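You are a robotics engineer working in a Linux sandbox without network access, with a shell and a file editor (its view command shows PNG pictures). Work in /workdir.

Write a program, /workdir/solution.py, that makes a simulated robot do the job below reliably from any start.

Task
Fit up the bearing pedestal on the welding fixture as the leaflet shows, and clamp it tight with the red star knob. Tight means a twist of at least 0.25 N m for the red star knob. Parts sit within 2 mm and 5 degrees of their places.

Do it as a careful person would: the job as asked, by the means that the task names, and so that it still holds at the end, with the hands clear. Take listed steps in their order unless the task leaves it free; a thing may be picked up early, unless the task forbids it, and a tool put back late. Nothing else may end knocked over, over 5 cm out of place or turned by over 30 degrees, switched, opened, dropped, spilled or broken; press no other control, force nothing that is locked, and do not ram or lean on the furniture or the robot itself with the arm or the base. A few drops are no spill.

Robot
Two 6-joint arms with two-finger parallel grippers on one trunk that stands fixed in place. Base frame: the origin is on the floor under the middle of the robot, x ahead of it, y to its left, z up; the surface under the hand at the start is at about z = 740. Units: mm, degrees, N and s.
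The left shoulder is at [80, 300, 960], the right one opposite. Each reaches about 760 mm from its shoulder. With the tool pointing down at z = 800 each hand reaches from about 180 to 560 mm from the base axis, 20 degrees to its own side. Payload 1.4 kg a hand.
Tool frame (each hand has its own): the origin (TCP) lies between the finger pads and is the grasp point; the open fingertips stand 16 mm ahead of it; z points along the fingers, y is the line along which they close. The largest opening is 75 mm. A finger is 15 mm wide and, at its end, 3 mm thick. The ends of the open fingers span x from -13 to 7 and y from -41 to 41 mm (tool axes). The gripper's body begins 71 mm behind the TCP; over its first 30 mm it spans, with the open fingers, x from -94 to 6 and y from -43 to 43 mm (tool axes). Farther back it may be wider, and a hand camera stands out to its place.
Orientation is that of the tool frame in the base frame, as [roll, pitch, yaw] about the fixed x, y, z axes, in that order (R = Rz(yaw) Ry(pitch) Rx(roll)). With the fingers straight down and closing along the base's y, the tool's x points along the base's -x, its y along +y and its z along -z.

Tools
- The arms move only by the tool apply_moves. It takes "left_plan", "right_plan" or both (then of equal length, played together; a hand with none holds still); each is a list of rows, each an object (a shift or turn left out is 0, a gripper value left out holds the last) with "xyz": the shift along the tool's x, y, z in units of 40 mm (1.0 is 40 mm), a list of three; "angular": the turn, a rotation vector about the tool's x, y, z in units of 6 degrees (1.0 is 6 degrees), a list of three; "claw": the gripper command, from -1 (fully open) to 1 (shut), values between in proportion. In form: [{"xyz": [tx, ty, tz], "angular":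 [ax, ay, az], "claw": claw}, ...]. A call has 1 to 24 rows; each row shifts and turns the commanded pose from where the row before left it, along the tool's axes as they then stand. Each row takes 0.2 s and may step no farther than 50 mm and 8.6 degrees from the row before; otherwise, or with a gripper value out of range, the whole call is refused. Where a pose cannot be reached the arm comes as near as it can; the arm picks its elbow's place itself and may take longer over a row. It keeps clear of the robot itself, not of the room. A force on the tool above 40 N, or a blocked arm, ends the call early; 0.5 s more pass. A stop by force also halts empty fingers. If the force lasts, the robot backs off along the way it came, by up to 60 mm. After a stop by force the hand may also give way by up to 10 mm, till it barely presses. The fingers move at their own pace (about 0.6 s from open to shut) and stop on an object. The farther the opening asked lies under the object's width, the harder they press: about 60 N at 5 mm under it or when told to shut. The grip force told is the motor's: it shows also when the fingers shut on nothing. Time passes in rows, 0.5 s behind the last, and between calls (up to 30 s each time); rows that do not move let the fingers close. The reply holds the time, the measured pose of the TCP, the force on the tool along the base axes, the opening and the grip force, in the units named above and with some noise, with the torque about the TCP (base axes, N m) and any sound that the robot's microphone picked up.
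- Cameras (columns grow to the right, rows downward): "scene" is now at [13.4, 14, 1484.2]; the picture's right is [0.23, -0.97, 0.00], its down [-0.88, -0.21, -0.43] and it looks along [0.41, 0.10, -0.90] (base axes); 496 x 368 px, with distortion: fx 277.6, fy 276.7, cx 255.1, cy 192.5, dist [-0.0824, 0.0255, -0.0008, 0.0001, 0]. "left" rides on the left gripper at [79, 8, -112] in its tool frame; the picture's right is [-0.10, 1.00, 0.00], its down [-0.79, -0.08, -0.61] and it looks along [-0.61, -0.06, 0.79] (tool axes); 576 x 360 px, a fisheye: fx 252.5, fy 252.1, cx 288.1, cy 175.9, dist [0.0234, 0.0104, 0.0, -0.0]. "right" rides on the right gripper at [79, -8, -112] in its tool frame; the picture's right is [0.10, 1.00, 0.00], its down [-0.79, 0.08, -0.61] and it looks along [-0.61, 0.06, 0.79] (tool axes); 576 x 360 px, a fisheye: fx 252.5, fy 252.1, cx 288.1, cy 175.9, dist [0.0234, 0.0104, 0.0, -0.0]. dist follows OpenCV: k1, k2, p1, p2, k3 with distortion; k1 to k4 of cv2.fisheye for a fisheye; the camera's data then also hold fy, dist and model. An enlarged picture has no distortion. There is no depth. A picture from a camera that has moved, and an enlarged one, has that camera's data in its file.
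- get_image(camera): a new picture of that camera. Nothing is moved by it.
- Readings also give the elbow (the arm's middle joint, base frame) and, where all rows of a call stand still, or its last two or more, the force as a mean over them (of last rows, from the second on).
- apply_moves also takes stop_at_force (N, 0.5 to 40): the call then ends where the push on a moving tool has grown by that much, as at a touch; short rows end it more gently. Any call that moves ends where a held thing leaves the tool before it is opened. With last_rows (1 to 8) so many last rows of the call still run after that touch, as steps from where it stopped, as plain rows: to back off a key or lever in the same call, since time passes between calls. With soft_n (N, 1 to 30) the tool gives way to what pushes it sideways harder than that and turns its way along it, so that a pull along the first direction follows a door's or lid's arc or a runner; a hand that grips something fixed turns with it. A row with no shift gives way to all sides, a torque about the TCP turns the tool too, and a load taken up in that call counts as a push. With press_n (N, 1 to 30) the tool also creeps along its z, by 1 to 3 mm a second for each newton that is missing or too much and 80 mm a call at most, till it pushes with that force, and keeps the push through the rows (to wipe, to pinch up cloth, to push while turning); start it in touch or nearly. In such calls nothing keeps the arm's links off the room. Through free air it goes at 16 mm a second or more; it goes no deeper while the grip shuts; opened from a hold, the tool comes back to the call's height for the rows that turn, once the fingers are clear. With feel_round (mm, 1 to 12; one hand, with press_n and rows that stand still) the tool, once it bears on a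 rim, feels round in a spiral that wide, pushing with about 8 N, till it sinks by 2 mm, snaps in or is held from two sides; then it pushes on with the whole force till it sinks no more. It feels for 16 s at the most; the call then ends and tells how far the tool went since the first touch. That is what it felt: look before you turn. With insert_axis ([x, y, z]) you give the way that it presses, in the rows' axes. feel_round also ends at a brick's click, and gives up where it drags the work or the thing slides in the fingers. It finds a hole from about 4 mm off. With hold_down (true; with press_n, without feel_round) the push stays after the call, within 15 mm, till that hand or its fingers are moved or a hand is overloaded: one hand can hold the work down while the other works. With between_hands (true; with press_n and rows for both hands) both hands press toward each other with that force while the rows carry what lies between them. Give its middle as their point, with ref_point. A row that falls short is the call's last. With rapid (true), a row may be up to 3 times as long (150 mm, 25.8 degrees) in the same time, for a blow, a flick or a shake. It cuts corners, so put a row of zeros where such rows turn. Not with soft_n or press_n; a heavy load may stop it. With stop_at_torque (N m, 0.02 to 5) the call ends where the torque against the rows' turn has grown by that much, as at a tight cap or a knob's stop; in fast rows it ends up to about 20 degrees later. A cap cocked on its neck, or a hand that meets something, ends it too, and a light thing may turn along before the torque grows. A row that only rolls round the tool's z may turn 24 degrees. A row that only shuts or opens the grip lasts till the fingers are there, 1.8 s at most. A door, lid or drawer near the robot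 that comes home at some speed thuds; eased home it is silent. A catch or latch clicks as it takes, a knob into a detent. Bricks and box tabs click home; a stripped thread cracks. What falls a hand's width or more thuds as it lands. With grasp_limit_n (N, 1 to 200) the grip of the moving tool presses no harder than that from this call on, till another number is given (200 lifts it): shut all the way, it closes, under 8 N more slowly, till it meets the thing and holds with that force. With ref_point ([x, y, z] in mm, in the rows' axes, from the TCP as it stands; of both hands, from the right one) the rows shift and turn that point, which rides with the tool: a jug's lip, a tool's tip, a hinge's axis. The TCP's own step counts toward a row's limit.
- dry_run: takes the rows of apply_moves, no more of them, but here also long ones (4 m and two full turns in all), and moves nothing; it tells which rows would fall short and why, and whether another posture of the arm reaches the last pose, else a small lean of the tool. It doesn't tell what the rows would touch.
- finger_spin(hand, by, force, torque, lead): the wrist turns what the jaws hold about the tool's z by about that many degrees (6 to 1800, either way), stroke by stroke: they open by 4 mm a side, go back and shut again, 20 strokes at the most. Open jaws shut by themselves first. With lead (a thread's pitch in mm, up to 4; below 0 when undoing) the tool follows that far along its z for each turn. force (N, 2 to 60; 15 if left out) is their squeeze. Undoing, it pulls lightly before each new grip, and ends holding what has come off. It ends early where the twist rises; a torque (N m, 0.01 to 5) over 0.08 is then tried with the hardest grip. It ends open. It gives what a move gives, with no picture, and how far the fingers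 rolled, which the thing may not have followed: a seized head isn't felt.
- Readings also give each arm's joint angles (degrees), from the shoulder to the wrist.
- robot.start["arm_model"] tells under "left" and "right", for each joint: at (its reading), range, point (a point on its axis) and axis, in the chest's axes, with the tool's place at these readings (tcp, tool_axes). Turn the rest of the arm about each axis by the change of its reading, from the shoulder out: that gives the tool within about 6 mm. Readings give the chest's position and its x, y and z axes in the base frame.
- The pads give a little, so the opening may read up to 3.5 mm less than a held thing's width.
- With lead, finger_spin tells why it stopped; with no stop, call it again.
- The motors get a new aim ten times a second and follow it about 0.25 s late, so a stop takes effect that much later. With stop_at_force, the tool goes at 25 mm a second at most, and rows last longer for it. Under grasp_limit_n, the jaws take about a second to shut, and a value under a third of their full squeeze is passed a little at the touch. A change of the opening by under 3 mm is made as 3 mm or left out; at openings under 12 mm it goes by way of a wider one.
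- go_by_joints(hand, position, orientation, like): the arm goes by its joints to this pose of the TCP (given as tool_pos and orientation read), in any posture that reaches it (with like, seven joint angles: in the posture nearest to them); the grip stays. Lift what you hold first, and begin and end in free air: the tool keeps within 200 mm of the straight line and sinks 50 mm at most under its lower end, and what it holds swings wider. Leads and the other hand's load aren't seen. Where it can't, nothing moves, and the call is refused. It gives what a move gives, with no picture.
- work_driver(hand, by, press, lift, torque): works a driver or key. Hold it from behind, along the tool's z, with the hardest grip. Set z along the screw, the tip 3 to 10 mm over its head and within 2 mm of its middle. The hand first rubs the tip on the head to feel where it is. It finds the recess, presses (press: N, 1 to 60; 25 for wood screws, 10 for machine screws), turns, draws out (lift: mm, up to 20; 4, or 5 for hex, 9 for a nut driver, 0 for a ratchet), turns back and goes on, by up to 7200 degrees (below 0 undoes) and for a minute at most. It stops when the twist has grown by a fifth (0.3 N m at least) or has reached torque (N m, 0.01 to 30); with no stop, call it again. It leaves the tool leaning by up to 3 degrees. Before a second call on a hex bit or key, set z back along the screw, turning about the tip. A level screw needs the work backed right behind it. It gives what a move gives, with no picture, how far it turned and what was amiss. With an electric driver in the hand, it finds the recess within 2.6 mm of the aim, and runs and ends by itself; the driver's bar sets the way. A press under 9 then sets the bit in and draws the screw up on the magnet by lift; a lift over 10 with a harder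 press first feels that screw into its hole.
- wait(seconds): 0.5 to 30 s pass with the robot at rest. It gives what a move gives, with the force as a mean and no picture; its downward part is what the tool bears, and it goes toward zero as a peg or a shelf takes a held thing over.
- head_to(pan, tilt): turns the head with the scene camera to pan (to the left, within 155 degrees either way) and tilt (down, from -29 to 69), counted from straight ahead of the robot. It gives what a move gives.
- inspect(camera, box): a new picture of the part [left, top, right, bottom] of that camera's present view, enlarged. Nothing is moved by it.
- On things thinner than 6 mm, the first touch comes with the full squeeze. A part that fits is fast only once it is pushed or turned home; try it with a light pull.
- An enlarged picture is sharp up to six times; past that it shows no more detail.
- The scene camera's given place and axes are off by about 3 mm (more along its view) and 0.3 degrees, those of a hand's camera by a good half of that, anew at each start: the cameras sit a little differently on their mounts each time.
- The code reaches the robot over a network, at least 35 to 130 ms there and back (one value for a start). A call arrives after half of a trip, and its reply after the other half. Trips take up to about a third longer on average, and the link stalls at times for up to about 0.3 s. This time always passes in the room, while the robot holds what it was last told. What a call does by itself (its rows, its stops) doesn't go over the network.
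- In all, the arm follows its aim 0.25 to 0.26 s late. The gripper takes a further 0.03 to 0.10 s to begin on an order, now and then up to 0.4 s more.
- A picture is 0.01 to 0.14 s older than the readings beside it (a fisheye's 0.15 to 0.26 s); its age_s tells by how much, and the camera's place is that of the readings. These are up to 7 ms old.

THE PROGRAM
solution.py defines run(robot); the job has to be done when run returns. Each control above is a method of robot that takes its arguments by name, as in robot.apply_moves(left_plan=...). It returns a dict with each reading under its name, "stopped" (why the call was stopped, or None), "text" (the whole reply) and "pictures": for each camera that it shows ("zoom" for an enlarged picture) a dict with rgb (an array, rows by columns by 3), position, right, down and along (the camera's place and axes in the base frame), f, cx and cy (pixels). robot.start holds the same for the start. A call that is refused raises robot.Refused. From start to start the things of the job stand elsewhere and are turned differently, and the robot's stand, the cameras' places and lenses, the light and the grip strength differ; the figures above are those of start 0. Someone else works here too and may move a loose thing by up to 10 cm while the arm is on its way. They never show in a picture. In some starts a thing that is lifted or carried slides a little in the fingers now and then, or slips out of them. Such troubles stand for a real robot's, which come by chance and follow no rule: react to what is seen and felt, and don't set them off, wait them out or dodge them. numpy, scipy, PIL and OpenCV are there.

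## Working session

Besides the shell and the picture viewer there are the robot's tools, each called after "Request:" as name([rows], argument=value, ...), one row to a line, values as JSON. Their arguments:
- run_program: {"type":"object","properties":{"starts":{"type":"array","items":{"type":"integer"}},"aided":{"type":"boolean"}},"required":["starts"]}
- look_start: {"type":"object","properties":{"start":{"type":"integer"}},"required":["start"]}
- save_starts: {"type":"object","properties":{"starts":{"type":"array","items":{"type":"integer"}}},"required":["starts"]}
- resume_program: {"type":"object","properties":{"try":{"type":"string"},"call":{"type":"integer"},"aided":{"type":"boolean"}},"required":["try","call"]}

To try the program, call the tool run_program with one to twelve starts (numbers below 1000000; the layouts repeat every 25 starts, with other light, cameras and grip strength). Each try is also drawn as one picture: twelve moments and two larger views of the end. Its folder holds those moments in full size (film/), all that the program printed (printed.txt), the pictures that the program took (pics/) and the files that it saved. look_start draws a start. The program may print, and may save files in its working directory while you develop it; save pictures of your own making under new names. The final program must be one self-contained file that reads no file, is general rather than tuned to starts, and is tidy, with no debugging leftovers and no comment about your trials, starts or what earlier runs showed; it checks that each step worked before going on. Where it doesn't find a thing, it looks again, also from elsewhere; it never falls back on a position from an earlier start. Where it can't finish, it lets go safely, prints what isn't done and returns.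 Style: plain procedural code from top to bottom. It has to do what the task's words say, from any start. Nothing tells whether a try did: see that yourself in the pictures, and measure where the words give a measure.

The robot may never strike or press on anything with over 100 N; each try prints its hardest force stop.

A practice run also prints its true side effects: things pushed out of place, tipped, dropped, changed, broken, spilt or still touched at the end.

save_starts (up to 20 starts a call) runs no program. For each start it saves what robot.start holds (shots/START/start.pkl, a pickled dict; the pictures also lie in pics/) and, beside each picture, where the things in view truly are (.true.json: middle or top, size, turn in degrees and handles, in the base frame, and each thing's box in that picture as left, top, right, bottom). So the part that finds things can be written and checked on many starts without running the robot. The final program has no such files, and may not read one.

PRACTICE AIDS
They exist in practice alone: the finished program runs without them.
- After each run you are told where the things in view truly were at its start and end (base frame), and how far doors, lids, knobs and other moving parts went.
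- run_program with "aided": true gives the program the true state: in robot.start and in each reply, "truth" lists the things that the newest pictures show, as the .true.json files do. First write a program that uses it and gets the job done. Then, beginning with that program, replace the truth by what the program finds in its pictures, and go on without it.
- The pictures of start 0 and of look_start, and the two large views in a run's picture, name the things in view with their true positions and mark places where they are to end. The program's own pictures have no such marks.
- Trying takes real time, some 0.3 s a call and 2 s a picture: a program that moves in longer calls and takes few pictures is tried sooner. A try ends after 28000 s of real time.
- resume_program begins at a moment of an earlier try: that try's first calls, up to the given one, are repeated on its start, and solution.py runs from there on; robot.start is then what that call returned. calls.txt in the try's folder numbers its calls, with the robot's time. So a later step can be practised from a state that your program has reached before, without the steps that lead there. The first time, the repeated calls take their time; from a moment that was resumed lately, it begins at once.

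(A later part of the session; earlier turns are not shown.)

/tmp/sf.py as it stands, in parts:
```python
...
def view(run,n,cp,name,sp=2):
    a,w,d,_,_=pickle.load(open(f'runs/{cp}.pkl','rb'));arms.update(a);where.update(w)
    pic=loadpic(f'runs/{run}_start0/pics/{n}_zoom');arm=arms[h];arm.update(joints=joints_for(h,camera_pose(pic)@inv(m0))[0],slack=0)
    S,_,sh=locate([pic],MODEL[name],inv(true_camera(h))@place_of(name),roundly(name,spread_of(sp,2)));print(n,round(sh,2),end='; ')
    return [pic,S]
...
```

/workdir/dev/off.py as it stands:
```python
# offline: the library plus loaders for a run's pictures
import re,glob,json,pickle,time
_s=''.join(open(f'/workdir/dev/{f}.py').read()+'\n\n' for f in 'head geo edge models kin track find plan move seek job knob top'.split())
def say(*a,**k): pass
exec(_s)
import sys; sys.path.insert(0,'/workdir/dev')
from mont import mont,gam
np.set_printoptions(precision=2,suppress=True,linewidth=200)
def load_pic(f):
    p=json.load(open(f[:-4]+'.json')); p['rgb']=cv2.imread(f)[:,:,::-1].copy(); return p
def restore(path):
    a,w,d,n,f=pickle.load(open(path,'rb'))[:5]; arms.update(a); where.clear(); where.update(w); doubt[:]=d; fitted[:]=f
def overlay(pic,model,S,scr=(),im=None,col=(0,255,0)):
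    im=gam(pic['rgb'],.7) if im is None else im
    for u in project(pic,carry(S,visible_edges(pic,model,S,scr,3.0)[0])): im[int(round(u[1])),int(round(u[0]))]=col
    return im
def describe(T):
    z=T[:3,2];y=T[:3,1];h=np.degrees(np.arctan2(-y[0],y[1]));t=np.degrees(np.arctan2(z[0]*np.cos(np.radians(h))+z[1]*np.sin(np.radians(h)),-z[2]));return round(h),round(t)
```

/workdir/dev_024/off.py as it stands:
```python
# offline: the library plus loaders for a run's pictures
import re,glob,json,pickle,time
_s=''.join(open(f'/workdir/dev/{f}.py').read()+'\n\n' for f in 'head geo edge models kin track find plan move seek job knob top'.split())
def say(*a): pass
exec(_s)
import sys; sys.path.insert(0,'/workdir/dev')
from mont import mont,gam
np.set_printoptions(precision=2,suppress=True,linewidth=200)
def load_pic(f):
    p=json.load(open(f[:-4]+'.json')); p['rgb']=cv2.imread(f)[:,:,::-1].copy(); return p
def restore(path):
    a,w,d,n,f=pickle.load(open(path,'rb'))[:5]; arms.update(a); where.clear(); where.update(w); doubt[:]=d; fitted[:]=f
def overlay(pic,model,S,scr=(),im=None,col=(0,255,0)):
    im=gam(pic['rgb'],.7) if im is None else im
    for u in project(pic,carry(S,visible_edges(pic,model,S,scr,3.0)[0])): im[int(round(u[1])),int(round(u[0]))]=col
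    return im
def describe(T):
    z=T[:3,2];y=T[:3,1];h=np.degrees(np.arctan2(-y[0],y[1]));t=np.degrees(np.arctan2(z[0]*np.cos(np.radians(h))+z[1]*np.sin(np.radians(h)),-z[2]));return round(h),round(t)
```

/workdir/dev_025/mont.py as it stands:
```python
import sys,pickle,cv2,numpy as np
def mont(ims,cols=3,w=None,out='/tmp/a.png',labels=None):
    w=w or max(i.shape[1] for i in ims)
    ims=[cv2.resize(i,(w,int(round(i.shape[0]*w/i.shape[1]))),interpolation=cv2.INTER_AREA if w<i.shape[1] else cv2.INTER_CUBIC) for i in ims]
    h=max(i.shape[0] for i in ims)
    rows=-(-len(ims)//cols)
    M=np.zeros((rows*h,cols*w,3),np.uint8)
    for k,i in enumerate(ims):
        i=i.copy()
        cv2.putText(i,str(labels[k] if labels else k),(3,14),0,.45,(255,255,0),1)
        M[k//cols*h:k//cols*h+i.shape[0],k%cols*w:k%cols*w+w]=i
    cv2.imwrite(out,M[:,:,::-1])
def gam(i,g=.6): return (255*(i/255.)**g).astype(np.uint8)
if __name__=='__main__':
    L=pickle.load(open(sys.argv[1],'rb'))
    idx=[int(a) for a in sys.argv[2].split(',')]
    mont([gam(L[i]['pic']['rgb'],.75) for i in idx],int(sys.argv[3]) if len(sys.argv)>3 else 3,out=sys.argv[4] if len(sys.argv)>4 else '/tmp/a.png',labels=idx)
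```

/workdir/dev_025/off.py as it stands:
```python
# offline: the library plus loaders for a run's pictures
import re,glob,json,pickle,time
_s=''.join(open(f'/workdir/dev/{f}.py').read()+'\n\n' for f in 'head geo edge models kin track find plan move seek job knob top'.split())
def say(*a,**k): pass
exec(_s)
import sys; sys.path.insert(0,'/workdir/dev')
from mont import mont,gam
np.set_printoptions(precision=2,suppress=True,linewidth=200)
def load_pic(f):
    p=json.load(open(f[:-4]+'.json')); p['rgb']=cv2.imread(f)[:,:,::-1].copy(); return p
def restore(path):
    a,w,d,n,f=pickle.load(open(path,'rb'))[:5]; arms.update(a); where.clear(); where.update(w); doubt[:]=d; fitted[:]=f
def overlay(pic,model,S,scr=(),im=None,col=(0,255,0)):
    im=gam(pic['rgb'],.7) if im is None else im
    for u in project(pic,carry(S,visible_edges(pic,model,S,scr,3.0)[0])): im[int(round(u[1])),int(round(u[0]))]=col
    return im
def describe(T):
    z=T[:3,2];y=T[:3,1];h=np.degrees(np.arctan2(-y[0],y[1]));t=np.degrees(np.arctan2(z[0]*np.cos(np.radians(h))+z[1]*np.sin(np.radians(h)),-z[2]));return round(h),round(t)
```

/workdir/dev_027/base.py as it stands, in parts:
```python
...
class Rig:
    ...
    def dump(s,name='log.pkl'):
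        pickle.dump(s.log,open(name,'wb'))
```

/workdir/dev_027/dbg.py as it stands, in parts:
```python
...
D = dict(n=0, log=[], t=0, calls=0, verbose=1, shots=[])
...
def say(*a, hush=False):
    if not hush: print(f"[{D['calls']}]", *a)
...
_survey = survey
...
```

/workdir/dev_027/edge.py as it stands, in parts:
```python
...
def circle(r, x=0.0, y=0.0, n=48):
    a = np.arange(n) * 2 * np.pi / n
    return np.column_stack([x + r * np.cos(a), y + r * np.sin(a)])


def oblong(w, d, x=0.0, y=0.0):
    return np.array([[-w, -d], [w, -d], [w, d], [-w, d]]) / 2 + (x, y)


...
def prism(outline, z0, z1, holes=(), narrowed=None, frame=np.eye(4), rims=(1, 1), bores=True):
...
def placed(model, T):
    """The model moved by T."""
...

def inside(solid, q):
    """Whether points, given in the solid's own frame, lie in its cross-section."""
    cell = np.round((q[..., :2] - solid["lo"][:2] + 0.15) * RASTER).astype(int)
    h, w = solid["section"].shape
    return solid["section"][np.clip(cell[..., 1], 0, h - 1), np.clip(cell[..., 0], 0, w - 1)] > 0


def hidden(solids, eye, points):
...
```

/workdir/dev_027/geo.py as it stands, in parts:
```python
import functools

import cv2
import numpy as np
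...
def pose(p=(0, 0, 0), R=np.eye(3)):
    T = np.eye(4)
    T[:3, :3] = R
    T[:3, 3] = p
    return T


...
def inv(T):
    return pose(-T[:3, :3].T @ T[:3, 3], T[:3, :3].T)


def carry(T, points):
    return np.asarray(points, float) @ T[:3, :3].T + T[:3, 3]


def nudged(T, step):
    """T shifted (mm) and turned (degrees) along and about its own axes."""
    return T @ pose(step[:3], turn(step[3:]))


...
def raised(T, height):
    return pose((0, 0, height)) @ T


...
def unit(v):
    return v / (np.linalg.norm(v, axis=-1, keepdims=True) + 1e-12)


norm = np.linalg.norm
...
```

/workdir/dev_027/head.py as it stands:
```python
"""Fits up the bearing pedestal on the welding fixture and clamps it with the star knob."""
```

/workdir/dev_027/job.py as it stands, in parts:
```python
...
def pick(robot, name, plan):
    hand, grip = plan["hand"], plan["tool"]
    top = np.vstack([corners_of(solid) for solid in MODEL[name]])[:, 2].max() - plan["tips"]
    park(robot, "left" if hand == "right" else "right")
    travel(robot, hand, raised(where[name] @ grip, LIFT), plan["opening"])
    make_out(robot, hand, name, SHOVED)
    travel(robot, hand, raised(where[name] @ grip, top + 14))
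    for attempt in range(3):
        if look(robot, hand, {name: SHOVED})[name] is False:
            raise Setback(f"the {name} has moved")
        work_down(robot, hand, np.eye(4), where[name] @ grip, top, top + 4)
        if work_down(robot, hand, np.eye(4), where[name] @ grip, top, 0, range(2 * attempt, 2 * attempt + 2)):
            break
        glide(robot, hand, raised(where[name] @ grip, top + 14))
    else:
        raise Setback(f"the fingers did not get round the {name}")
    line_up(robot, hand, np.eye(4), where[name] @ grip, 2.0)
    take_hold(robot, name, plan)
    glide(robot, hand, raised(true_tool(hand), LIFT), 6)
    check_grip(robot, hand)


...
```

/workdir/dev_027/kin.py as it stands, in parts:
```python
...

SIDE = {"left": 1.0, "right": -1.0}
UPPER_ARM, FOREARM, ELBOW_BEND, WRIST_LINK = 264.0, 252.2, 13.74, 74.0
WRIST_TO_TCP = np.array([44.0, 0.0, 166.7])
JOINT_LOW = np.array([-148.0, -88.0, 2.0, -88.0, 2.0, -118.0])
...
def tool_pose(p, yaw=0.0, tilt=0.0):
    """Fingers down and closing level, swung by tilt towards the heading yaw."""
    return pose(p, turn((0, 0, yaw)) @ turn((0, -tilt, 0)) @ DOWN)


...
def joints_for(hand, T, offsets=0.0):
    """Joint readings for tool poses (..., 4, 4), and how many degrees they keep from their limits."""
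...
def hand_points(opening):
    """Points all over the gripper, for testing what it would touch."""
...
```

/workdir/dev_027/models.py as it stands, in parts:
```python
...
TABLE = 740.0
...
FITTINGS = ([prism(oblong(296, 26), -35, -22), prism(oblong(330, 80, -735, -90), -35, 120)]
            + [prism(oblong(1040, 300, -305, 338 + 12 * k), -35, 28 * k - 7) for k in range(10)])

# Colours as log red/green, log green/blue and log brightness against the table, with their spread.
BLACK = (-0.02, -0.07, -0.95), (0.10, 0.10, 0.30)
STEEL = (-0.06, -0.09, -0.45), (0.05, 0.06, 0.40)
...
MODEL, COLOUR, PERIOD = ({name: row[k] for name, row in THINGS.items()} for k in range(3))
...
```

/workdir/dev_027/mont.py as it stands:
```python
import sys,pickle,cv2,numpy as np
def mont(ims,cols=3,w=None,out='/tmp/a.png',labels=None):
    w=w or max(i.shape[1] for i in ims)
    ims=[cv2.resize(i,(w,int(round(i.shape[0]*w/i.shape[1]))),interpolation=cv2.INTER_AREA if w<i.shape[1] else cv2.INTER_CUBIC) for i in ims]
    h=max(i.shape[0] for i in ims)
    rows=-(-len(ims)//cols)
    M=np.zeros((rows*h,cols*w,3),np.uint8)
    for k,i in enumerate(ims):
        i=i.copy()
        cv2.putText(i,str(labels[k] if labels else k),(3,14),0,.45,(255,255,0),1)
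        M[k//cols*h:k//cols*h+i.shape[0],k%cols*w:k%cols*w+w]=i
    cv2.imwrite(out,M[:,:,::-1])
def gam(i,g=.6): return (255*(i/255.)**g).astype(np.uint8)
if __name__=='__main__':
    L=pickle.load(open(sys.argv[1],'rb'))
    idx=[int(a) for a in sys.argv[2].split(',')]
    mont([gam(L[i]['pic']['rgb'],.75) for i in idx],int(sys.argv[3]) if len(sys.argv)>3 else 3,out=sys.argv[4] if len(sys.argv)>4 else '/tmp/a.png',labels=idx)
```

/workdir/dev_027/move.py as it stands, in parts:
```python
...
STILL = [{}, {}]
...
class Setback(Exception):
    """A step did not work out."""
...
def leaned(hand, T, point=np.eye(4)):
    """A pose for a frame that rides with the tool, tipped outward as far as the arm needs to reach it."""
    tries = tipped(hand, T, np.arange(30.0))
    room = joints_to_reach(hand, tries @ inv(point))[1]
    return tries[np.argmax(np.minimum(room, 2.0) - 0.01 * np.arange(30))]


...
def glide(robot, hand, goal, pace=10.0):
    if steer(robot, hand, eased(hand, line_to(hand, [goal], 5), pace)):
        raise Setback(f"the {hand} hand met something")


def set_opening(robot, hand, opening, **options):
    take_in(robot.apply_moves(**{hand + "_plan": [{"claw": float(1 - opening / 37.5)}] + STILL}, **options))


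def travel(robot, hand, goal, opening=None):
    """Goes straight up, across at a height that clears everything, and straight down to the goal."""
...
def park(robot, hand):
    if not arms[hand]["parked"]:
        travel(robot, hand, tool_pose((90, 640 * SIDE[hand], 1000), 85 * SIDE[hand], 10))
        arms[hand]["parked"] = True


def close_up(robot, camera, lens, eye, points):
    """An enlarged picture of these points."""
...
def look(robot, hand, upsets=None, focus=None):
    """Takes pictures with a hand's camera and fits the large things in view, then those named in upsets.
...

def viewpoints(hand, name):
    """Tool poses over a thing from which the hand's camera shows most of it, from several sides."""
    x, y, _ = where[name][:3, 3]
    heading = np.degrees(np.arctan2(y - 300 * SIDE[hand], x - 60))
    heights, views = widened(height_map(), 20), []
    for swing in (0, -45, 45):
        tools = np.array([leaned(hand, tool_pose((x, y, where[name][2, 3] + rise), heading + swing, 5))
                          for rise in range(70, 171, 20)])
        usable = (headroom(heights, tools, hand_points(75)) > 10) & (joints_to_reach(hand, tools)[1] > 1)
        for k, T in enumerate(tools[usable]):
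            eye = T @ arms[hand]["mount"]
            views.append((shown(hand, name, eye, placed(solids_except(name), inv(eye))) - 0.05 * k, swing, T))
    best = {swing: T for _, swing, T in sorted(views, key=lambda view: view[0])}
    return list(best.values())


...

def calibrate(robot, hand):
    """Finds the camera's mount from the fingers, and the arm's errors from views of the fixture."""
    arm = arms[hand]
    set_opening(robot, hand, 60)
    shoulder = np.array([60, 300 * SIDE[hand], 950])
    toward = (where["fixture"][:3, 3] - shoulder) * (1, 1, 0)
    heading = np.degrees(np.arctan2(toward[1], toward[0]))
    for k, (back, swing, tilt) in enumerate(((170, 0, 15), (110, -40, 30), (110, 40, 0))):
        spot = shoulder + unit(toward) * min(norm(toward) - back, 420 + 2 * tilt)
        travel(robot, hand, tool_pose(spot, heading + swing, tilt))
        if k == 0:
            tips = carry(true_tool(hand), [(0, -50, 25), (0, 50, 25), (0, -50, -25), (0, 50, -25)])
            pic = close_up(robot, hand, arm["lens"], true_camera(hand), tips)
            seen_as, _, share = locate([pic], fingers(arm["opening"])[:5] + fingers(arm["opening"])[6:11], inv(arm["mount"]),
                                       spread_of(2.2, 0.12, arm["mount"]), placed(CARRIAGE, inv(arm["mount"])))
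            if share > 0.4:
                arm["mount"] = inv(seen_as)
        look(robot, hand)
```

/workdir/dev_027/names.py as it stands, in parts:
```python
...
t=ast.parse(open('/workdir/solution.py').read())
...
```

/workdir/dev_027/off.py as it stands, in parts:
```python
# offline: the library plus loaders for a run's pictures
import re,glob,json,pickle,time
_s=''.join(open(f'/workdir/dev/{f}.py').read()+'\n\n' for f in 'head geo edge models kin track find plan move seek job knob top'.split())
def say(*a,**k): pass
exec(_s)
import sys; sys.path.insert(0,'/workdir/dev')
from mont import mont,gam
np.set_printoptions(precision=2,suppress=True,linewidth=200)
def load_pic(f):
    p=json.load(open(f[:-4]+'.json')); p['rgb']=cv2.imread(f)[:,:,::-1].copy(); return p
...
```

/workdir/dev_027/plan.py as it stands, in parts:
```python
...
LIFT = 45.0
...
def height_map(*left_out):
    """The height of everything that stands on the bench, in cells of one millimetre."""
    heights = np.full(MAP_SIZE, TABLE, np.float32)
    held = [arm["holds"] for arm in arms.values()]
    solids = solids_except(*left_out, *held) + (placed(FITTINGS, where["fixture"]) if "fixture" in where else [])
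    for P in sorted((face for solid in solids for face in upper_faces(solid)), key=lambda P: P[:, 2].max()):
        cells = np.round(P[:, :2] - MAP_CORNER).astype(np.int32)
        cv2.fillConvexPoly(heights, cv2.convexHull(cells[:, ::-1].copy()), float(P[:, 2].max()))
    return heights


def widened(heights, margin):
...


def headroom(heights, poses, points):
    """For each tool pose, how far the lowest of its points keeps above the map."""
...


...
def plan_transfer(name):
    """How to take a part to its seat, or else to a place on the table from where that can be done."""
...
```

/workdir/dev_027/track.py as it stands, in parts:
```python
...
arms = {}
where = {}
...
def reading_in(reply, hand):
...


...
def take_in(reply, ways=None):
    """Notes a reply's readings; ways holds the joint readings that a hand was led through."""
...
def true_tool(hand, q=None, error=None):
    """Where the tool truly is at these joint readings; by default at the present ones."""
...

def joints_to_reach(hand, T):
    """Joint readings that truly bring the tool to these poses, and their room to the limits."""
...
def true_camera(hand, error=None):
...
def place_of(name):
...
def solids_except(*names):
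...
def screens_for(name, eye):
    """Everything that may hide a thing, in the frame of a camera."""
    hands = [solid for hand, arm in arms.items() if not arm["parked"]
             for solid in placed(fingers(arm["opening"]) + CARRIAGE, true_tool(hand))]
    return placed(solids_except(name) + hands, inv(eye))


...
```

```bash
cd /workdir/dev; python3 - <<'P'
import re
def sub(f,a,b,n=1):
    s=open(f).read(); assert s.count(a)>=1,(f,a); open(f,'w').write(s.replace(a,b) if n==0 else s.replace(a,b,n))
sub('models.py','''
# Colours as log''','''# The plate that carries the arms, in the base frame, and the same with the berth that the hands give it.
STAND = [prism(oblong(400, 860, -38), 845, 868)]
STAND_BERTH = [prism(oblong(456, 900, -38), 845, 875)]

# Colours as log''')
sub('plan.py','''    solids = solids_except(*left_out, *held) + (placed(FITTINGS, where["fixture"]) if "fixture" in where else [])''',
'''    solids = solids_except(*left_out, *held) + STAND_BERTH + (placed(FITTINGS, where["fixture"]) if "fixture" in where else [])''')
sub('track.py','''    return placed(solids_except(name) + hands, inv(eye))''','''    return placed(solids_except(name) + hands + STAND, inv(eye))''')
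sub('edge.py','''def inside(solid, q):''','''def edge_points(model, spacing):
    """Points about so far apart along the model's sharp edges."""
    e = np.vstack([solid["edges"] for solid in model])
    e = e[e[:, 12] > 0]
    length = norm(e[:, 3:6] - e[:, :3], axis=1)
    total = np.cumsum(length)
    at = np.arange(0, total[-1], spacing)
    k = np.searchsorted(total, at)
    return e[k, 3:6] + ((total[k] - at) / length[k])[:, None] * (e[k, :3] - e[k, 3:6])


def inside(solid, q):''')
s=open('move.py').read()
a=s.index('def viewpoints'); b=s.index('def calibrate')
s=s[:a]+'''def viewpoints(hands, points, solids):
    """Hands and tool poses from which a camera shows most of these points: the best from each of several sides."""
    spot, heights, views = points.mean(0), widened(height_map(), 15), {}
    for hand, swing, tilt, distance in itertools.product(hands, (0, -60, 60), (0, -20, 20), (110, 150, 200, 260)):
        heading = np.degrees(np.arctan2(spot[1] - 300 * SIDE[hand], spot[0] - 60))
        ahead = pose((0, 0, distance))
        T = leaned(hand, tool_pose(spot, heading + swing, tilt), ahead) @ inv(ahead)
        if joints_to_reach(hand, T)[1] > 1 and headroom(heights, T[None], hand_points(75))[0] > 25:
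            eye = T @ arms[hand]["mount"]
            steep = -unit(spot - eye[:3, 3])[2]
            merit = 1 - hidden(solids + STAND, eye[:3, 3], points).mean() - distance / 500 - 2 * abs(steep - 0.93)
            views[hand, swing] = max(views.get((hand, swing), (-np.inf,)), (merit, hand, T), key=lambda view: view[0])
    return [view[1:] for view in sorted(views.values(), key=lambda view: -view[0])]


def take_view(robot, hand, T):
    park(robot, OTHER[hand])
    travel(robot, hand, T, 75)


def make_out(robot, hand, name, upset):
    """Looks at a thing that is not held, if need be from another side. Forgets it if it is not there."""
    if look(robot, hand, {name: upset})[name]:
        return
    for _, T in viewpoints([hand], carry(where[name], edge_points(MODEL[name], 10)), solids_except(name))[:2]:
        travel(robot, hand, T)
        if look(robot, hand, {name: upset})[name]:
            return
    del where[name]
    raise Setback(f"the {name} is not where it was")


'''+s[b:]
open('move.py','w').write(s)
sub('kin.py','''SIDE = {"left": 1.0, "right": -1.0}
''','''SIDE = {"left": 1.0, "right": -1.0}
OTHER = {"left": "right", "right": "left"}
''')
sub('head.py','"""Fits','"""Fits')
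sub('geo.py','import functools\n','import functools\nimport itertools\n')
sub('job.py','"left" if hand == "right" else "right"','OTHER[hand]',0)
sub('knob.py','"left" if hand == "right" else "right"','OTHER[hand]',0)
P
cat > /tmp/drop.py <<'P'

def clean(p): return {k: v for k, v in p.items() if isinstance(k, str) and k not in ('sharp maps', 'hues', 'dbg')}
TRUE = {'pin': 'locating pin', 'foot': 'foot plate', 'top': 'top plate', 'side': 'side plate', 'web': 'cross web', 'boss': 'turned boss', 'pad': 'copper clamp pad', 'knob': 'red star knob'}
def assemble(robot):
    rng = np.random.default_rng(int(abs(where['fixture'][1, 3]) * 1000))
    names = [rng.choice(['first pin', 'second pin']), rng.choice(['foot plate'] * 4 + ['top plate']), rng.choice(['first side plate'] * 2 + ['second side plate', 'first web', 'second web']), 'boss', 'knob', 'pad']
    lost = {}
    for name in map(str, names):
        try:
            if name not in where: continue
            plan = plan_transfer(name)
            if not np.isfinite(plan['cost']): continue
            hand = plan['hand']; origin = where[name]
            pick(robot, name, plan)
            n = int(rng.integers(1, 7)); T = true_tool(hand)
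            up = T[:3, :3].T @ np.array([0, 0, 14.]) / 40
            rows = [{'xyz': up.tolist()} for _ in range(n + 2)]
            rows[n]['claw'] = float(1 - (arms[hand]['opening'] + 4) / 37.5)
            take_in(robot.apply_moves(**{hand + '_plan': rows + STILL}))
            take_in(robot.wait(seconds=2))
            near = place_of(name)[:3, 3] * (1, 1, 0) + (0, 0, TABLE + 10)
            arms[hand].update(holds=None, aim=None); del where[name]
            case = dict(name=name, near=near, origin=origin, views=[], height=45 + 14 * n)
            pic, eye = _survey(robot)
            truth = D['last']['truth']; allt = robot.get_image(camera='scene')['truth']
            things = allt['things'] if isinstance(allt, dict) else allt
            kind = next(v for k, v in TRUE.items() if k in name)
            mine = [t for t in things if t['name'] == kind]
            others = [carry(where[o], (0, 0, 20)) for o in where if MODEL[o] is MODEL[name]]
            mine.sort(key=lambda t: -min([norm(np.array(t['centre'])[:2] - o[:2]) for o in others] + [1e3]))
            case.update(survey=(clean(pic), eye), things=things, true=mine[0] if mine else None)
            say('FOUND', name, case['height'], near, mine[0] if mine else None)
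            ring = np.column_stack([circle(60, *near[:2], 24), np.full(24, TABLE + 25)])
            for k, spot in enumerate([near] + ([np.array(mine[0]['centre'])] if mine else [])):
                views = viewpoints(list(SIDE), ring - near + spot if k == 0 else (ring - ring.mean(0)) / 3 + spot + (0, 0, 8), solids_except())
                if not views: continue
                h, T = views[k % len(views)]
                take_view(robot, h, T); look(robot, h)
                eye = true_camera(h)
                v = dict(hand=h, eye=eye, spot=spot, raw=clean(robot.get_image(camera=h)['pictures'][h]), screens=screens_for(name, eye))
                if mine:
                    r = norm(mine[0]['size']) / 2 + 10
                    v['zoom'] = clean(close_up(robot, h, arms[h]['lens'], eye, np.array(mine[0]['centre']) + r * np.vstack([np.eye(3), -np.eye(3)])))
                case['views'].append(v)
            case['where'] = dict(where)
            pickle.dump(case, open(f'case_{name.replace(" ", "_")}.pkl', 'wb'))
        except Setback as e:
            print('Trying: harness', name, e)
            for h, arm in arms.items():
                if arm['holds']:
                    set_opening(robot, h, 75); where.pop(arm['holds']); arm.update(holds=None, aim=None)
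                if not arm['parked']: glide(robot, h, raised(true_tool(h), LIFT), 6)
P
cd /workdir; ./build.sh /tmp/drop.py; python3 dev/names.py
```

```text
undefined []
unused []
```

Request:
run_program(starts=[20,21], aided=true)

```text
start 20: the program ran to its end; ended at 423 s after 293 calls; force stops 0; side effects: none; picture: runs/028_start20/film.png
truly, at the start (base frame, mm): locating pin middle [218.0, -424.0, 762.0], turned 35.0 degrees; locating pin middle [402.0, -446.0, 762.0], turned 165.0 degrees; foot plate middle [435.0, 180.0, 763.0], turned -58.0 degrees; top plate middle [516.0, 231.0, 763.0], turned -58.0 degrees; side plate middle [512.0, -297.0, 774.0], turned -85.0 degrees; cross web middle [421.0, -305.0, 769.0], turned -85.0 degrees; side plate middle [558.0, -293.0, 774.0], turned -85.0 degrees; cross web middle [466.0, -301.0, 769.0], turned -85.0 degrees; turned boss middle [329.0, 322.0, 751.0], turned 116.0 degrees; copper clamp pad middle [287.0, 33.0, 745.0], turned 48.0 degrees; red star knob middle [261.0, -171.0, 753.0], turned -142.0 degrees; new tip middle [380.0, 390.0, 767.0], turned -90.0 degrees; tip holder middle [380.0, 390.0, 747.0], turned -90.0 degrees; plate rest middle [475.0, 206.0, 750.0], turned -58.0 degrees; rusty flat bar middle [207.0, -791.0, 826.0], turned -93.0 degrees; scrap tray middle [540.0, 400.0, 754.0], turned -90.0 degrees
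truly, at the end (base frame, mm): locating pin middle [257.0, -446.0, 752.0], turned 54.0 degrees; locating pin middle [402.0, -446.0, 762.0], turned 165.0 degrees; foot plate middle [436.0, 185.0, 763.0], turned -57.0 degrees; top plate middle [516.0, 232.0, 763.0], turned -58.0 degrees; side plate middle [509.0, -297.0, 775.0], turned -85.0 degrees; cross web middle [420.0, -305.0, 769.0], turned -85.0 degrees; side plate middle [536.0, -294.0, 775.0], turned -85.0 degrees; cross web middle [466.0, -301.0, 769.0], turned -85.0 degrees; turned boss middle [336.0, 323.0, 751.0], turned 116.0 degrees; copper clamp pad middle [289.0, 41.0, 745.0], turned 49.0 degrees; red star knob middle [357.0, -234.0, 753.0], turned -67.0 degrees; rusty flat bar middle [65.0, -792.0, 826.0], turned -88.0 degrees; rusty flat bar middle [137.0, -789.0, 826.0], turned -88.0 degrees; rusty flat bar middle [-7.0, -791.0, 826.0], turned -86.0 degrees; rusty flat bar middle [207.0, -791.0, 826.0], turned -93.0 degrees; gas nozzle middle [380.0, 540.0, 856.0], turned -90.0 degrees
............................................................................................................................................................................................................................................................................................................................................................................................................................................................................................................................................................................................................................................................................................................................................................................................................................................................................................................................................................................................................................................................................................................................................................................................................................................................................................................................................................................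............................................................................................................................................................................................................................................................................................................................................................................................................................................................................................................................................................................................................................................................................................................................................................................................................................................................................................................................................................................................................................................................................................................................................................................................. END 293 real 319 fitted 0

start 21: the program ran to its end; ended at 88 s after 37 calls; force stops 2, the hardest at 40 N; side effects: none; picture: runs/028_start21/film.png
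truly, at the start (base frame, mm): locating pin middle [364.0, -192.0, 753.0], turned 13.0 degrees; locating pin middle [295.0, -381.0, 762.0], turned 165.0 degrees; foot plate middle [542.0, 110.0, 763.0], turned -89.0 degrees; top plate middle [638.0, 112.0, 763.0], turned -89.0 degrees; side plate middle [567.0, -374.0, 774.0], turned -78.0 degrees; cross web middle [477.0, -394.0, 769.0], turned -78.0 degrees; side plate middle [612.0, -364.0, 774.0], turned -78.0 degrees; cross web middle [522.0, -384.0, 769.0], turned -78.0 degrees; turned boss middle [462.0, 251.0, 751.0], turned -1.0 degrees; copper clamp pad middle [384.0, -72.0, 745.0], turned 132.0 degrees; red star knob middle [378.0, 201.0, 753.0], turned -141.0 degrees; new tip middle [430.0, 340.0, 767.0], turned -90.0 degrees; tip holder middle [430.0, 340.0, 747.0], turned -90.0 degrees; burnt tip middle [430.0, 490.0, 869.0], turned -90.0 degrees; gas nozzle middle [430.0, 490.0, 856.0], turned -90.0 degrees; scrap tray middle [590.0, 350.0, 754.0], turned -90.0 degrees
truly, at the end (base frame, mm): locating pin middle [364.0, -192.0, 753.0], turned 13.0 degrees; locating pin middle [295.0, -381.0, 762.0], turned 165.0 degrees; foot plate middle [542.0, 110.0, 763.0], turned -89.0 degrees; top plate middle [638.0, 112.0, 763.0], turned -89.0 degrees; side plate middle [567.0, -374.0, 774.0], turned -78.0 degrees; cross web middle [477.0, -394.0, 769.0], turned -78.0 degrees; side plate middle [612.0, -364.0, 774.0], turned -78.0 degrees; cross web middle [522.0, -384.0, 769.0], turned -78.0 degrees; turned boss middle [462.0, 251.0, 751.0], turned -1.0 degrees; copper clamp pad middle [384.0, -72.0, 745.0], turned 132.0 degrees; red star knob middle [378.0, 201.0, 753.0], turned -141.0 degrees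; plate rest middle [590.0, 111.0, 750.0], turned -89.0 degrees; pedestal leaflet middle [811.0, 16.0, 873.0], turned -89.0 degrees; scrap tray middle [590.0, 350.0, 754.0], turned -90.0 degrees; rusty flat bar middle [115.0, -842.0, 826.0], turned -88.0 degrees; rusty flat bar middle [43.0, -841.0, 826.0], turned -86.0 degrees
......................................................................................................................................................................................................................................................................................................................................................................................................................................................................................................................................................................................................................................................................................................................................................................................................................................................................................................................................................................................................................................................................................................................................................................................................................................................................................................................................................................................................................................................................................................................................................................................................................................................................................................................................................................................................................................................................................................................................................................................................................................................................................................................................................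..................................................................................................................................................................................................................................................................................................................................................................................................................... END 37 real 67 fitted 0
```

```bash
cd /workdir; grep -v '^\.\.\.' runs/028_start21/printed.txt | cut -c1-200; grep FOUND runs/028_start20/printed.txt | cut -c1-260; grep Trying runs/028_start20/printed.txt
```

```text
[10] spot fixture 1.13 [ 523.92 -111.02  775.8    90.06]
[10] spot rack 1.1 [ 548.35 -380.82  740.23  -77.51]
[10] spot rest 1.01 [593.57 110.6  740.1  -88.9 ]
[10] spot pin holder 1.11 [ 362.38 -293.33  739.91   95.15]
[10] spot tip holder 1.06 [432.62 339.35 739.85   0.1 ]
[10] spot tray 0.86 [591.61 349.82 739.68  90.95]
[10] spot knob 0.92 [380.85 200.6  740.06  38.15]
[10] spot pad 1.14 [387.26 -72.93 740.19  -0.  ]
[10] spot first pin 1.06 [ 299.52 -384.56  739.53    0.  ]
[10] spot second pin 0.65 [ 361.68 -200.91  739.89    0.  ]
[10] spot boss 0.99 [465.69 250.71 740.03  -0.  ]
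[36] STOP stopped in row 16 (left hand): the force on the tool passed its limit at 40 N (the readings are from after the stop); the commanded pose is now the measured one
Trying: harness top plate the left arm was stopped on its way
[37] STOP stopped in row 3 (left hand): the force on the tool passed its limit at 40 N (the readings are from after the stop); the commanded pose is now the measured one
Giving up: the left hand met something.
Not done: ['first pin', 'second pin', 'foot plate', 'first side plate', 'second side plate', 'first web', 'second web', 'top plate', 'boss', 'pad', 'knob', 'tightening']
[63] FOUND second pin 115 [ 220.96 -421.74  750.  ] {'name': 'locating pin', 'centre': [257.0, -446.0, 752.0], 'size': [24.0, 24.0, 44.0], 'yaw': 54.0, 'tilt': 90, 'foot_top_z': [735.0, 769.0]}
[105] FOUND foot plate 129 [435.53 188.26 750.  ] {'name': 'foot plate', 'centre': [436.0, 185.0, 763.0], 'size': [128.0, 58.0, 6.0], 'yaw': -57.0, 'tilt': 0, 'foot_top_z': [760.0, 766.0]}
[150] FOUND first side plate 87 [ 560.62 -289.46  750.  ] {'name': 'side plate', 'centre': [536.0, -294.0, 775.0], 'size': [96.0, 6.0, 59.0], 'yaw': -85.0, 'tilt': 55, 'foot_top_z': [756.0, 794.0]}
[195] FOUND boss 59 [331.   325.22 750.  ] {'name': 'turned boss', 'centre': [336.0, 323.0, 751.0], 'size': [34.0, 34.0, 22.0], 'yaw': 116.0, 'tilt': 0, 'foot_top_z': [740.0, 761.0]}
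[237] FOUND knob 115 [ 262.89 -173.33  750.  ] {'name': 'red star knob', 'centre': [357.0, -234.0, 753.0], 'size': [46.0, 41.0, 26.0], 'yaw': -67.0, 'tilt': 0, 'foot_top_z': [740.0, 766.0]}
[278] FOUND pad 73 [285.78  37.77 750.  ] {'name': 'copper clamp pad', 'centre': [289.0, 41.0, 745.0], 'size': [40.0, 40.0, 10.0], 'yaw': 49.0, 'tilt': 0, 'foot_top_z': [740.0, 750.0]}
```

View /workdir/runs/028_start21/film.png

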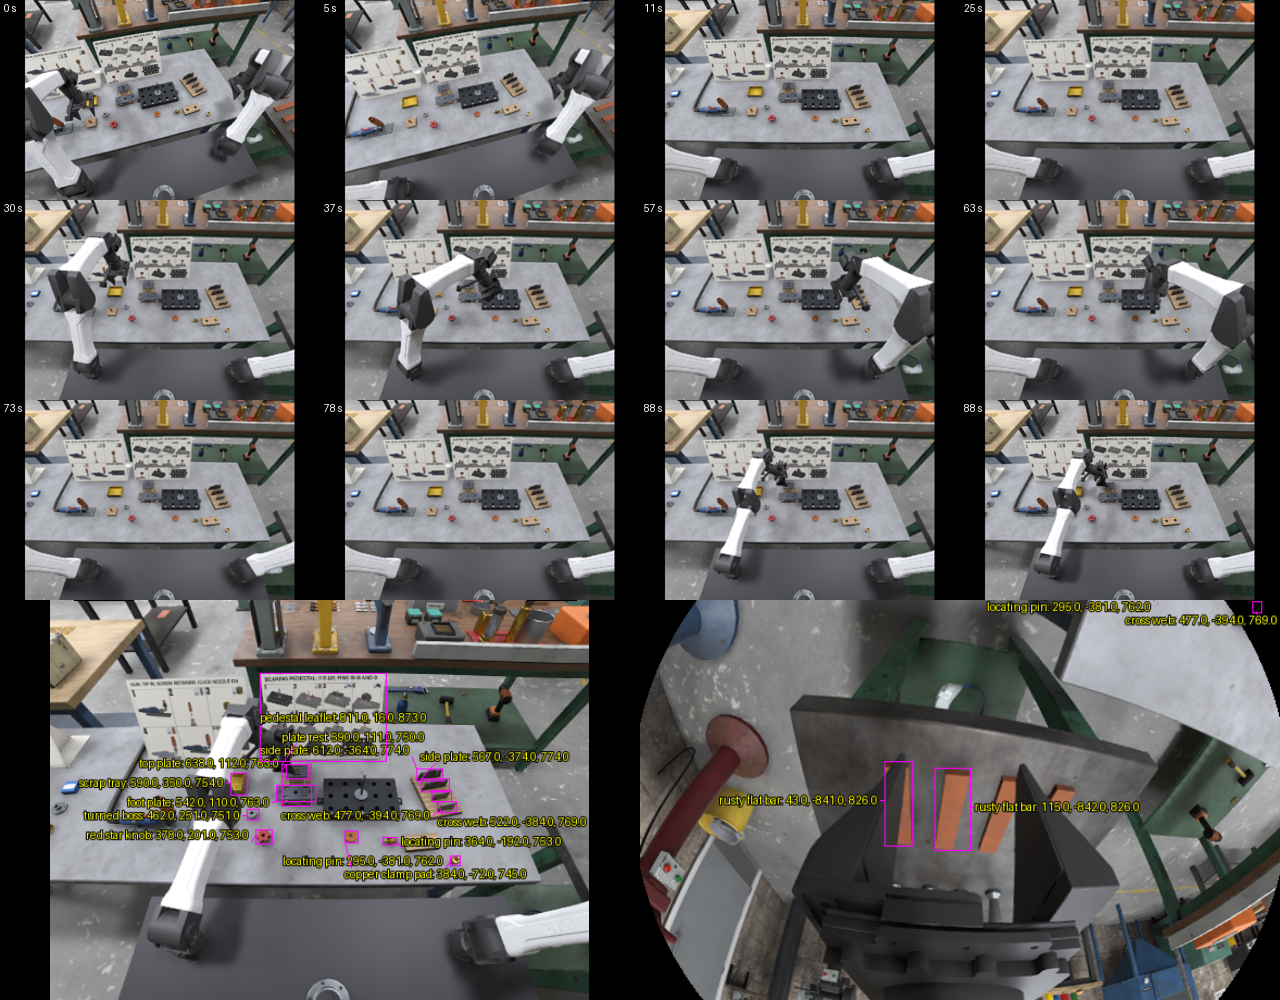

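```bash
cd /workdir; python3 - <<'P'
import pickle,numpy as np
np.set_printoptions(precision=1,suppress=True,linewidth=200)
for c,k,kw,r in pickle.load(open('runs/028_start21/trace.pkl','rb'))[-4:]:
    print(c,k,len(kw.get('left_plan',[])),r['left_tool_pos'],r['left_orientation'],r['left_ft_force'],r['left_torque'],r['left_joint angles'],r['left_elbow'],r['stopped'])
print(r['text'])
P
ls runs/028_start21/film; python3 - <<'P'
import cv2
a=cv2.imread('/workdir/runs/028_start21/film/'+sorted(__import__('os').listdir('/workdir/runs/028_start21/film'))[-1]);print(a.shape)
P
python3 -c "
import json
for t in json.load(open('/workdir/shots/2/pics/000_scene.true.json'))['things']: print(t['name'],t['centre'],t['size'],t['yaw'],t.get('tilt'),t.get('foot_top_z'))"
```

```text
34 apply_moves 3 [65.0, 655.1, 1007.6] [179.9, 15.4, -96.9] [0.8, 4.5, 1.6] [-0.05, 0.0, 0.05] [-89.2, 14.0, 0.0, 81.9, 68.8, 88.5, -5.9] [61.1, 383.9, 1216.1] None
35 apply_moves 22 [589.5, 438.4, 927.3] [178.6, 39.6, 139.6] [-9.4, -4.8, -1.3] [0.04, 0.01, 0.06] [-21.1, 51.3, 0.0, 46.4, 59.3, 56.7, -54.0] [271.0, 381.0, 1124.9] None
36 apply_moves 16 [628.0, 110.1, 861.1] [161.0, 48.9, 75.0] [-5.7, 0.1, -3.4] [0.03, 0.08, 0.03] [9.4, 69.0, 0.0, 32.3, 56.5, 42.2, -76.9] [323.2, 255.9, 1055.1] stopped in row 16 (left hand): the force on the tool passed its limit at 40 N (the readings are from after the stop); the commanded pose is now the measured one
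37 apply_moves 13 [623.4, 111.3, 855.3] [163.2, 49.0, 76.7] [8.2, -0.2, -1.1] [0.01, 0.03, -0.02] [9.4, 69.1, 0.0, 33.0, 57.1, 42.2, -76.9] [323.2, 256.1, 1054.0] stopped in row 3 (left hand): the force on the tool passed its limit at 40 N (the readings are from after the stop); the commanded pose is now the measured one
t: 88.4
left_tool_pos: [623.4, 111.3, 855.3]
left_orientation: [163.2, 49.0, 76.7]
left_ft_force: [8.2, -0.2, -1.1]
left_torque: [0.01, 0.03, -0.02]
left_opening: 72.0
left_gripper_force: 0.1
left_joint angles: [9.4, 69.1, 0.0, 33.0, 57.1, 42.2, -76.9]
left_elbow: [323.2, 256.1, 1054.0]
right_tool_pos: [74.1, -654.7, 999.8]
right_orientation: [-178.4, 13.2, 94.6]
right_ft_force: [-0.2, -1.4, 1.2]
right_torque: [0.03, -0.03, -0.01]
right_opening: 60.1
right_gripper_force: 0.1
right_joint angles: [-86.9, 15.9, 0.0, 81.1, 69.8, 91.3, -1.5]
right_elbow: [65.0, -392.0, 1214.1]
left joints allow a turn about the tool's z of: [40.0, -10.0]
chest position: [0.0, 0.1, 960.0]
chest axes: [[1.0, 0.0, 0.0], [0.0, 1.0, 0.0], [0.0, 0.0, 1.0]]
head pan, tilt: [0.1, 58.0]
stops so far: 2, the hardest at 40 N
stopped in row 3 (left hand): the force on the tool passed its limit at 40 N (the readings are from after the stop); the commanded pose is now the measured one
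00_0s.png
01_5s.png
02_11s.png
03_25s.png
04_30s.png
05_37s.png
06_57s.png
07_63s.png
08_73s.png
09_78s.png
10_88s.png
11_88s.png
(400, 640, 3)
locating pin [348.0, -413.0, 762.0] [24.0, 24.0, 44.0] 132.0 0 [740.0, 784.0]
locating pin [337.0, -106.0, 762.0] [24.0, 24.0, 44.0] 115.0 0 [740.0, 784.0]
foot plate [453.0, 272.0, 763.0] [128.0, 58.0, 6.0] -70.0 0 [760.0, 766.0]
top plate [544.0, 305.0, 763.0] [80.0, 58.0, 6.0] -70.0 0 [760.0, 766.0]
side plate [544.0, -271.0, 774.0] [96.0, 6.0, 59.0] -96.0 0 [745.0, 804.0]
cross web [452.0, -261.0, 769.0] [58.0, 6.0, 48.0] -96.0 0 [745.0, 793.0]
side plate [590.0, -276.0, 774.0] [96.0, 6.0, 59.0] -96.0 0 [745.0, 804.0]
cross web [498.0, -266.0, 769.0] [58.0, 6.0, 48.0] -96.0 0 [745.0, 793.0]
turned boss [308.0, 248.0, 751.0] [34.0, 34.0, 22.0] -155.0 0 [740.0, 761.0]
copper clamp pad [622.0, 113.0, 745.0] [40.0, 40.0, 10.0] 56.0 0 [740.0, 750.0]
red star knob [627.0, -83.0, 753.0] [46.0, 41.0, 26.0] 52.0 0 [740.0, 766.0]
pin holder [365.0, -255.0, 751.0] [110.0, 50.0, 22.0] -90.0 0 [740.0, 762.0]
plate rest [499.0, 288.0, 750.0] [100.0, 170.0, 20.0] -70.0 0 [740.0, 760.0]
plate holder [521.0, -268.0, 749.0] [120.0, 180.0, 19.0] -96.0 0 [740.0, 759.0]
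new tip [430.0, 440.0, 767.0] [13.0, 13.0, 43.0] -90.0 0 [746.0, 789.0]
tip holder [430.0, 440.0, 747.0] [60.0, 60.0, 15.0] -90.0 0 [740.0, 755.0]
```

```bash
cd /workdir; python3 - <<'P'
import cv2,pickle,numpy as np
a=cv2.imread('/workdir/runs/028_start21/film/10_88s.png');b=cv2.imread('/workdir/runs/028_start21/film/11_88s.png')
cv2.imwrite('/tmp/a.png',np.hstack([cv2.resize(x[30:230,170:370],None,fx=3,fy=3,interpolation=cv2.INTER_CUBIC) for x in (a,b)]))
exec(open('/workdir/dev/off.py').read())
np.set_printoptions(precision=1,suppress=True,linewidth=200)
tr=pickle.load(open('runs/028_start21/trace.pkl','rb'))
T=reading_in(tr[-3][3],'left')
for r in tr[-2][2]['left_plan']:
    if r: T=nudged(T,np.r_[np.array(r['xyz'])*40,np.array(r['angular'])*6]); print(T[:3,3],joints_for('left',T))
T=reading_in(tr[-2][3],'left');print()
for r in tr[-1][2]['left_plan']:
    if r: T=nudged(T,np.r_[np.array(r['xyz'])*40,np.array(r['angular'])*6]); print(T[:3,3],joints_for('left',T))
print(tr[-2][3]['text'])
P
```

```text
[602.8 411.9 922.7] (array([-18.3,  53.1,  44.6,  59.2,  55.4, -56.1]), np.float64(17.81159110879386))
[614.4 384.6 918.2] (array([-15.6,  54.7,  42.9,  59. ,  54.1, -58.1]), np.float64(16.127015982531454))
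[624.4 356.7 913.6] (array([-12.9,  56.4,  41.2,  58.7,  52.8, -60.1]), np.float64(14.428772923119823))
[632.7 328.2 909.1] (array([-10.2,  58.1,  39.5,  58.5,  51.5, -62.1]), np.float64(12.710966013291408))
[639.4 299.3 904.6] (array([ -7.5,  59.8,  37.7,  58.3,  50.2, -64.1]), np.float64(10.969841294499293))
[644.3 270.1 900.1] (array([ -4.9,  61.5,  35.9,  58.2,  48.9, -66. ]), np.float64(9.194610117889415))
[647.6 240.6 895.7] (array([ -2.2,  63.3,  34.1,  58.1,  47.6, -68. ]), np.float64(7.3750355451314284))
[649.1 211.  891.3] (array([  0.4,  65. ,  32.2,  58. ,  46.3, -69.9]), np.float64(5.497057569399267))
[649.  181.3 887. ] (array([  3. ,  66.8,  30.3,  57.9,  45.1, -71.8]), np.float64(3.5362192516415583))
[647.5 155.5 883.2] (array([  5.2,  68.4,  28.5,  58. ,  44. , -73.4]), np.float64(1.7359965874677687))
[645.5 136.2 880.4] (array([  6.9,  69.6,  27. ,  58. ,  43.2, -74.7]), np.float64(0.30551557705250865))
[643.6 121.8 878.4] (array([  8.1,  70.5,  25.9,  58.1,  42.6, -75.6]), np.float64(-0.8297904497739808))
[641.9 111.  876.8] (array([  9.1,  71.3,  25. ,  58.2,  42.1, -76.3]), np.float64(-1.72800817530511))
[641.4 108.1 876.4] (array([  9.3,  71.5,  24.8,  58.2,  42. , -76.5]), np.float64(-1.9841824467371119))

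[628.  110.2 864.1] (array([  9.4,  68.9,  31.7,  57.2,  42.2, -76.9]), np.float64(4.9238389042539055))
[627.9 110.4 868.3] (array([  9.4,  69. ,  30.5,  58.3,  42.2, -76.9]), np.float64(3.7665205786039024))
[627.7 110.7 874.2] (array([  9.3,  69.2,  28.7,  59.9,  42.2, -76.9]), np.float64(1.9306548946729016))
[627.7 110.9 879. ] (array([  9.3,  67. ,  32.2,  57.6,  42.1, -76.9]), np.float64(5.451555947488604))
[627.6 111.1 884.8] (array([  9.3,  67. ,  31. ,  58.8,  42.1, -76.9]), np.float64(4.292739986975221))
[627.5 111.4 890.8] (array([  9.2,  67.3,  28.9,  60.5,  42.1, -76.9]), np.float64(2.1653310206179004))
[627.4 111.6 895.9] (array([  9.2,  66.1,  30.4,  59.7,  42. , -76.9]), np.float64(3.6972514368897507))
[627.3 111.8 899.8] (array([  9.2,  65.2,  31.4,  59.1,  42. , -76.9]), np.float64(4.679306911013903))
[627.2 111.9 903.1] (array([  9.2,  65.4,  30.2,  60.1,  42. , -76.9]), np.float64(3.4727958171025826))
[627.2 112.1 905.5] (array([  9.2,  65.6,  29.2,  60.9,  42. , -76.9]), np.float64(2.469971426180191))
[627.1 112.1 906.9] (array([  9.2,  65.8,  28.6,  61.3,  42. , -76.9]), np.float64(1.9040615292810728))
t: 87.3
left_tool_pos: [628.0, 110.1, 861.1]
left_orientation: [161.0, 48.9, 75.0]
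left_ft_force: [-5.7, 0.1, -3.4]
left_mean force: [-14.28, 1.22, -3.1]
left_torque: [0.03, 0.08, 0.03]
left_opening: 72.0
left_gripper_force: 0.1
left_joint angles: [9.4, 69.0, 0.0, 32.3, 56.5, 42.2, -76.9]
left_elbow: [323.2, 255.9, 1055.1]
right_tool_pos: [74.3, -654.7, 999.9]
right_orientation: [-178.4, 13.2, 94.6]
right_ft_force: [0.3, -0.4, 0.5]
right_mean force: [0.28, -3.44, 0.41]
right_torque: [0.0, -0.01, 0.02]
right_opening: 60.1
right_gripper_force: 0.0
right_joint angles: [-86.9, 15.9, 0.0, 81.1, 69.8, 91.3, -1.5]
right_elbow: [65.0, -392.0, 1214.1]
left joints allow a turn about the tool's z of: [40.0, -10.0]
chest position: [0.0, 0.1, 960.0]
chest axes: [[1.0, 0.0, 0.0], [0.0, 1.0, 0.0], [0.0, 0.0, 1.0]]
head pan, tilt: [0.1, 58.0]
stops so far: 1, the hardest at 40 N
stopped in row 16 (left hand): the force on the tool passed its limit at 40 N (the readings are from after the stop); the commanded pose is now the measured one
```

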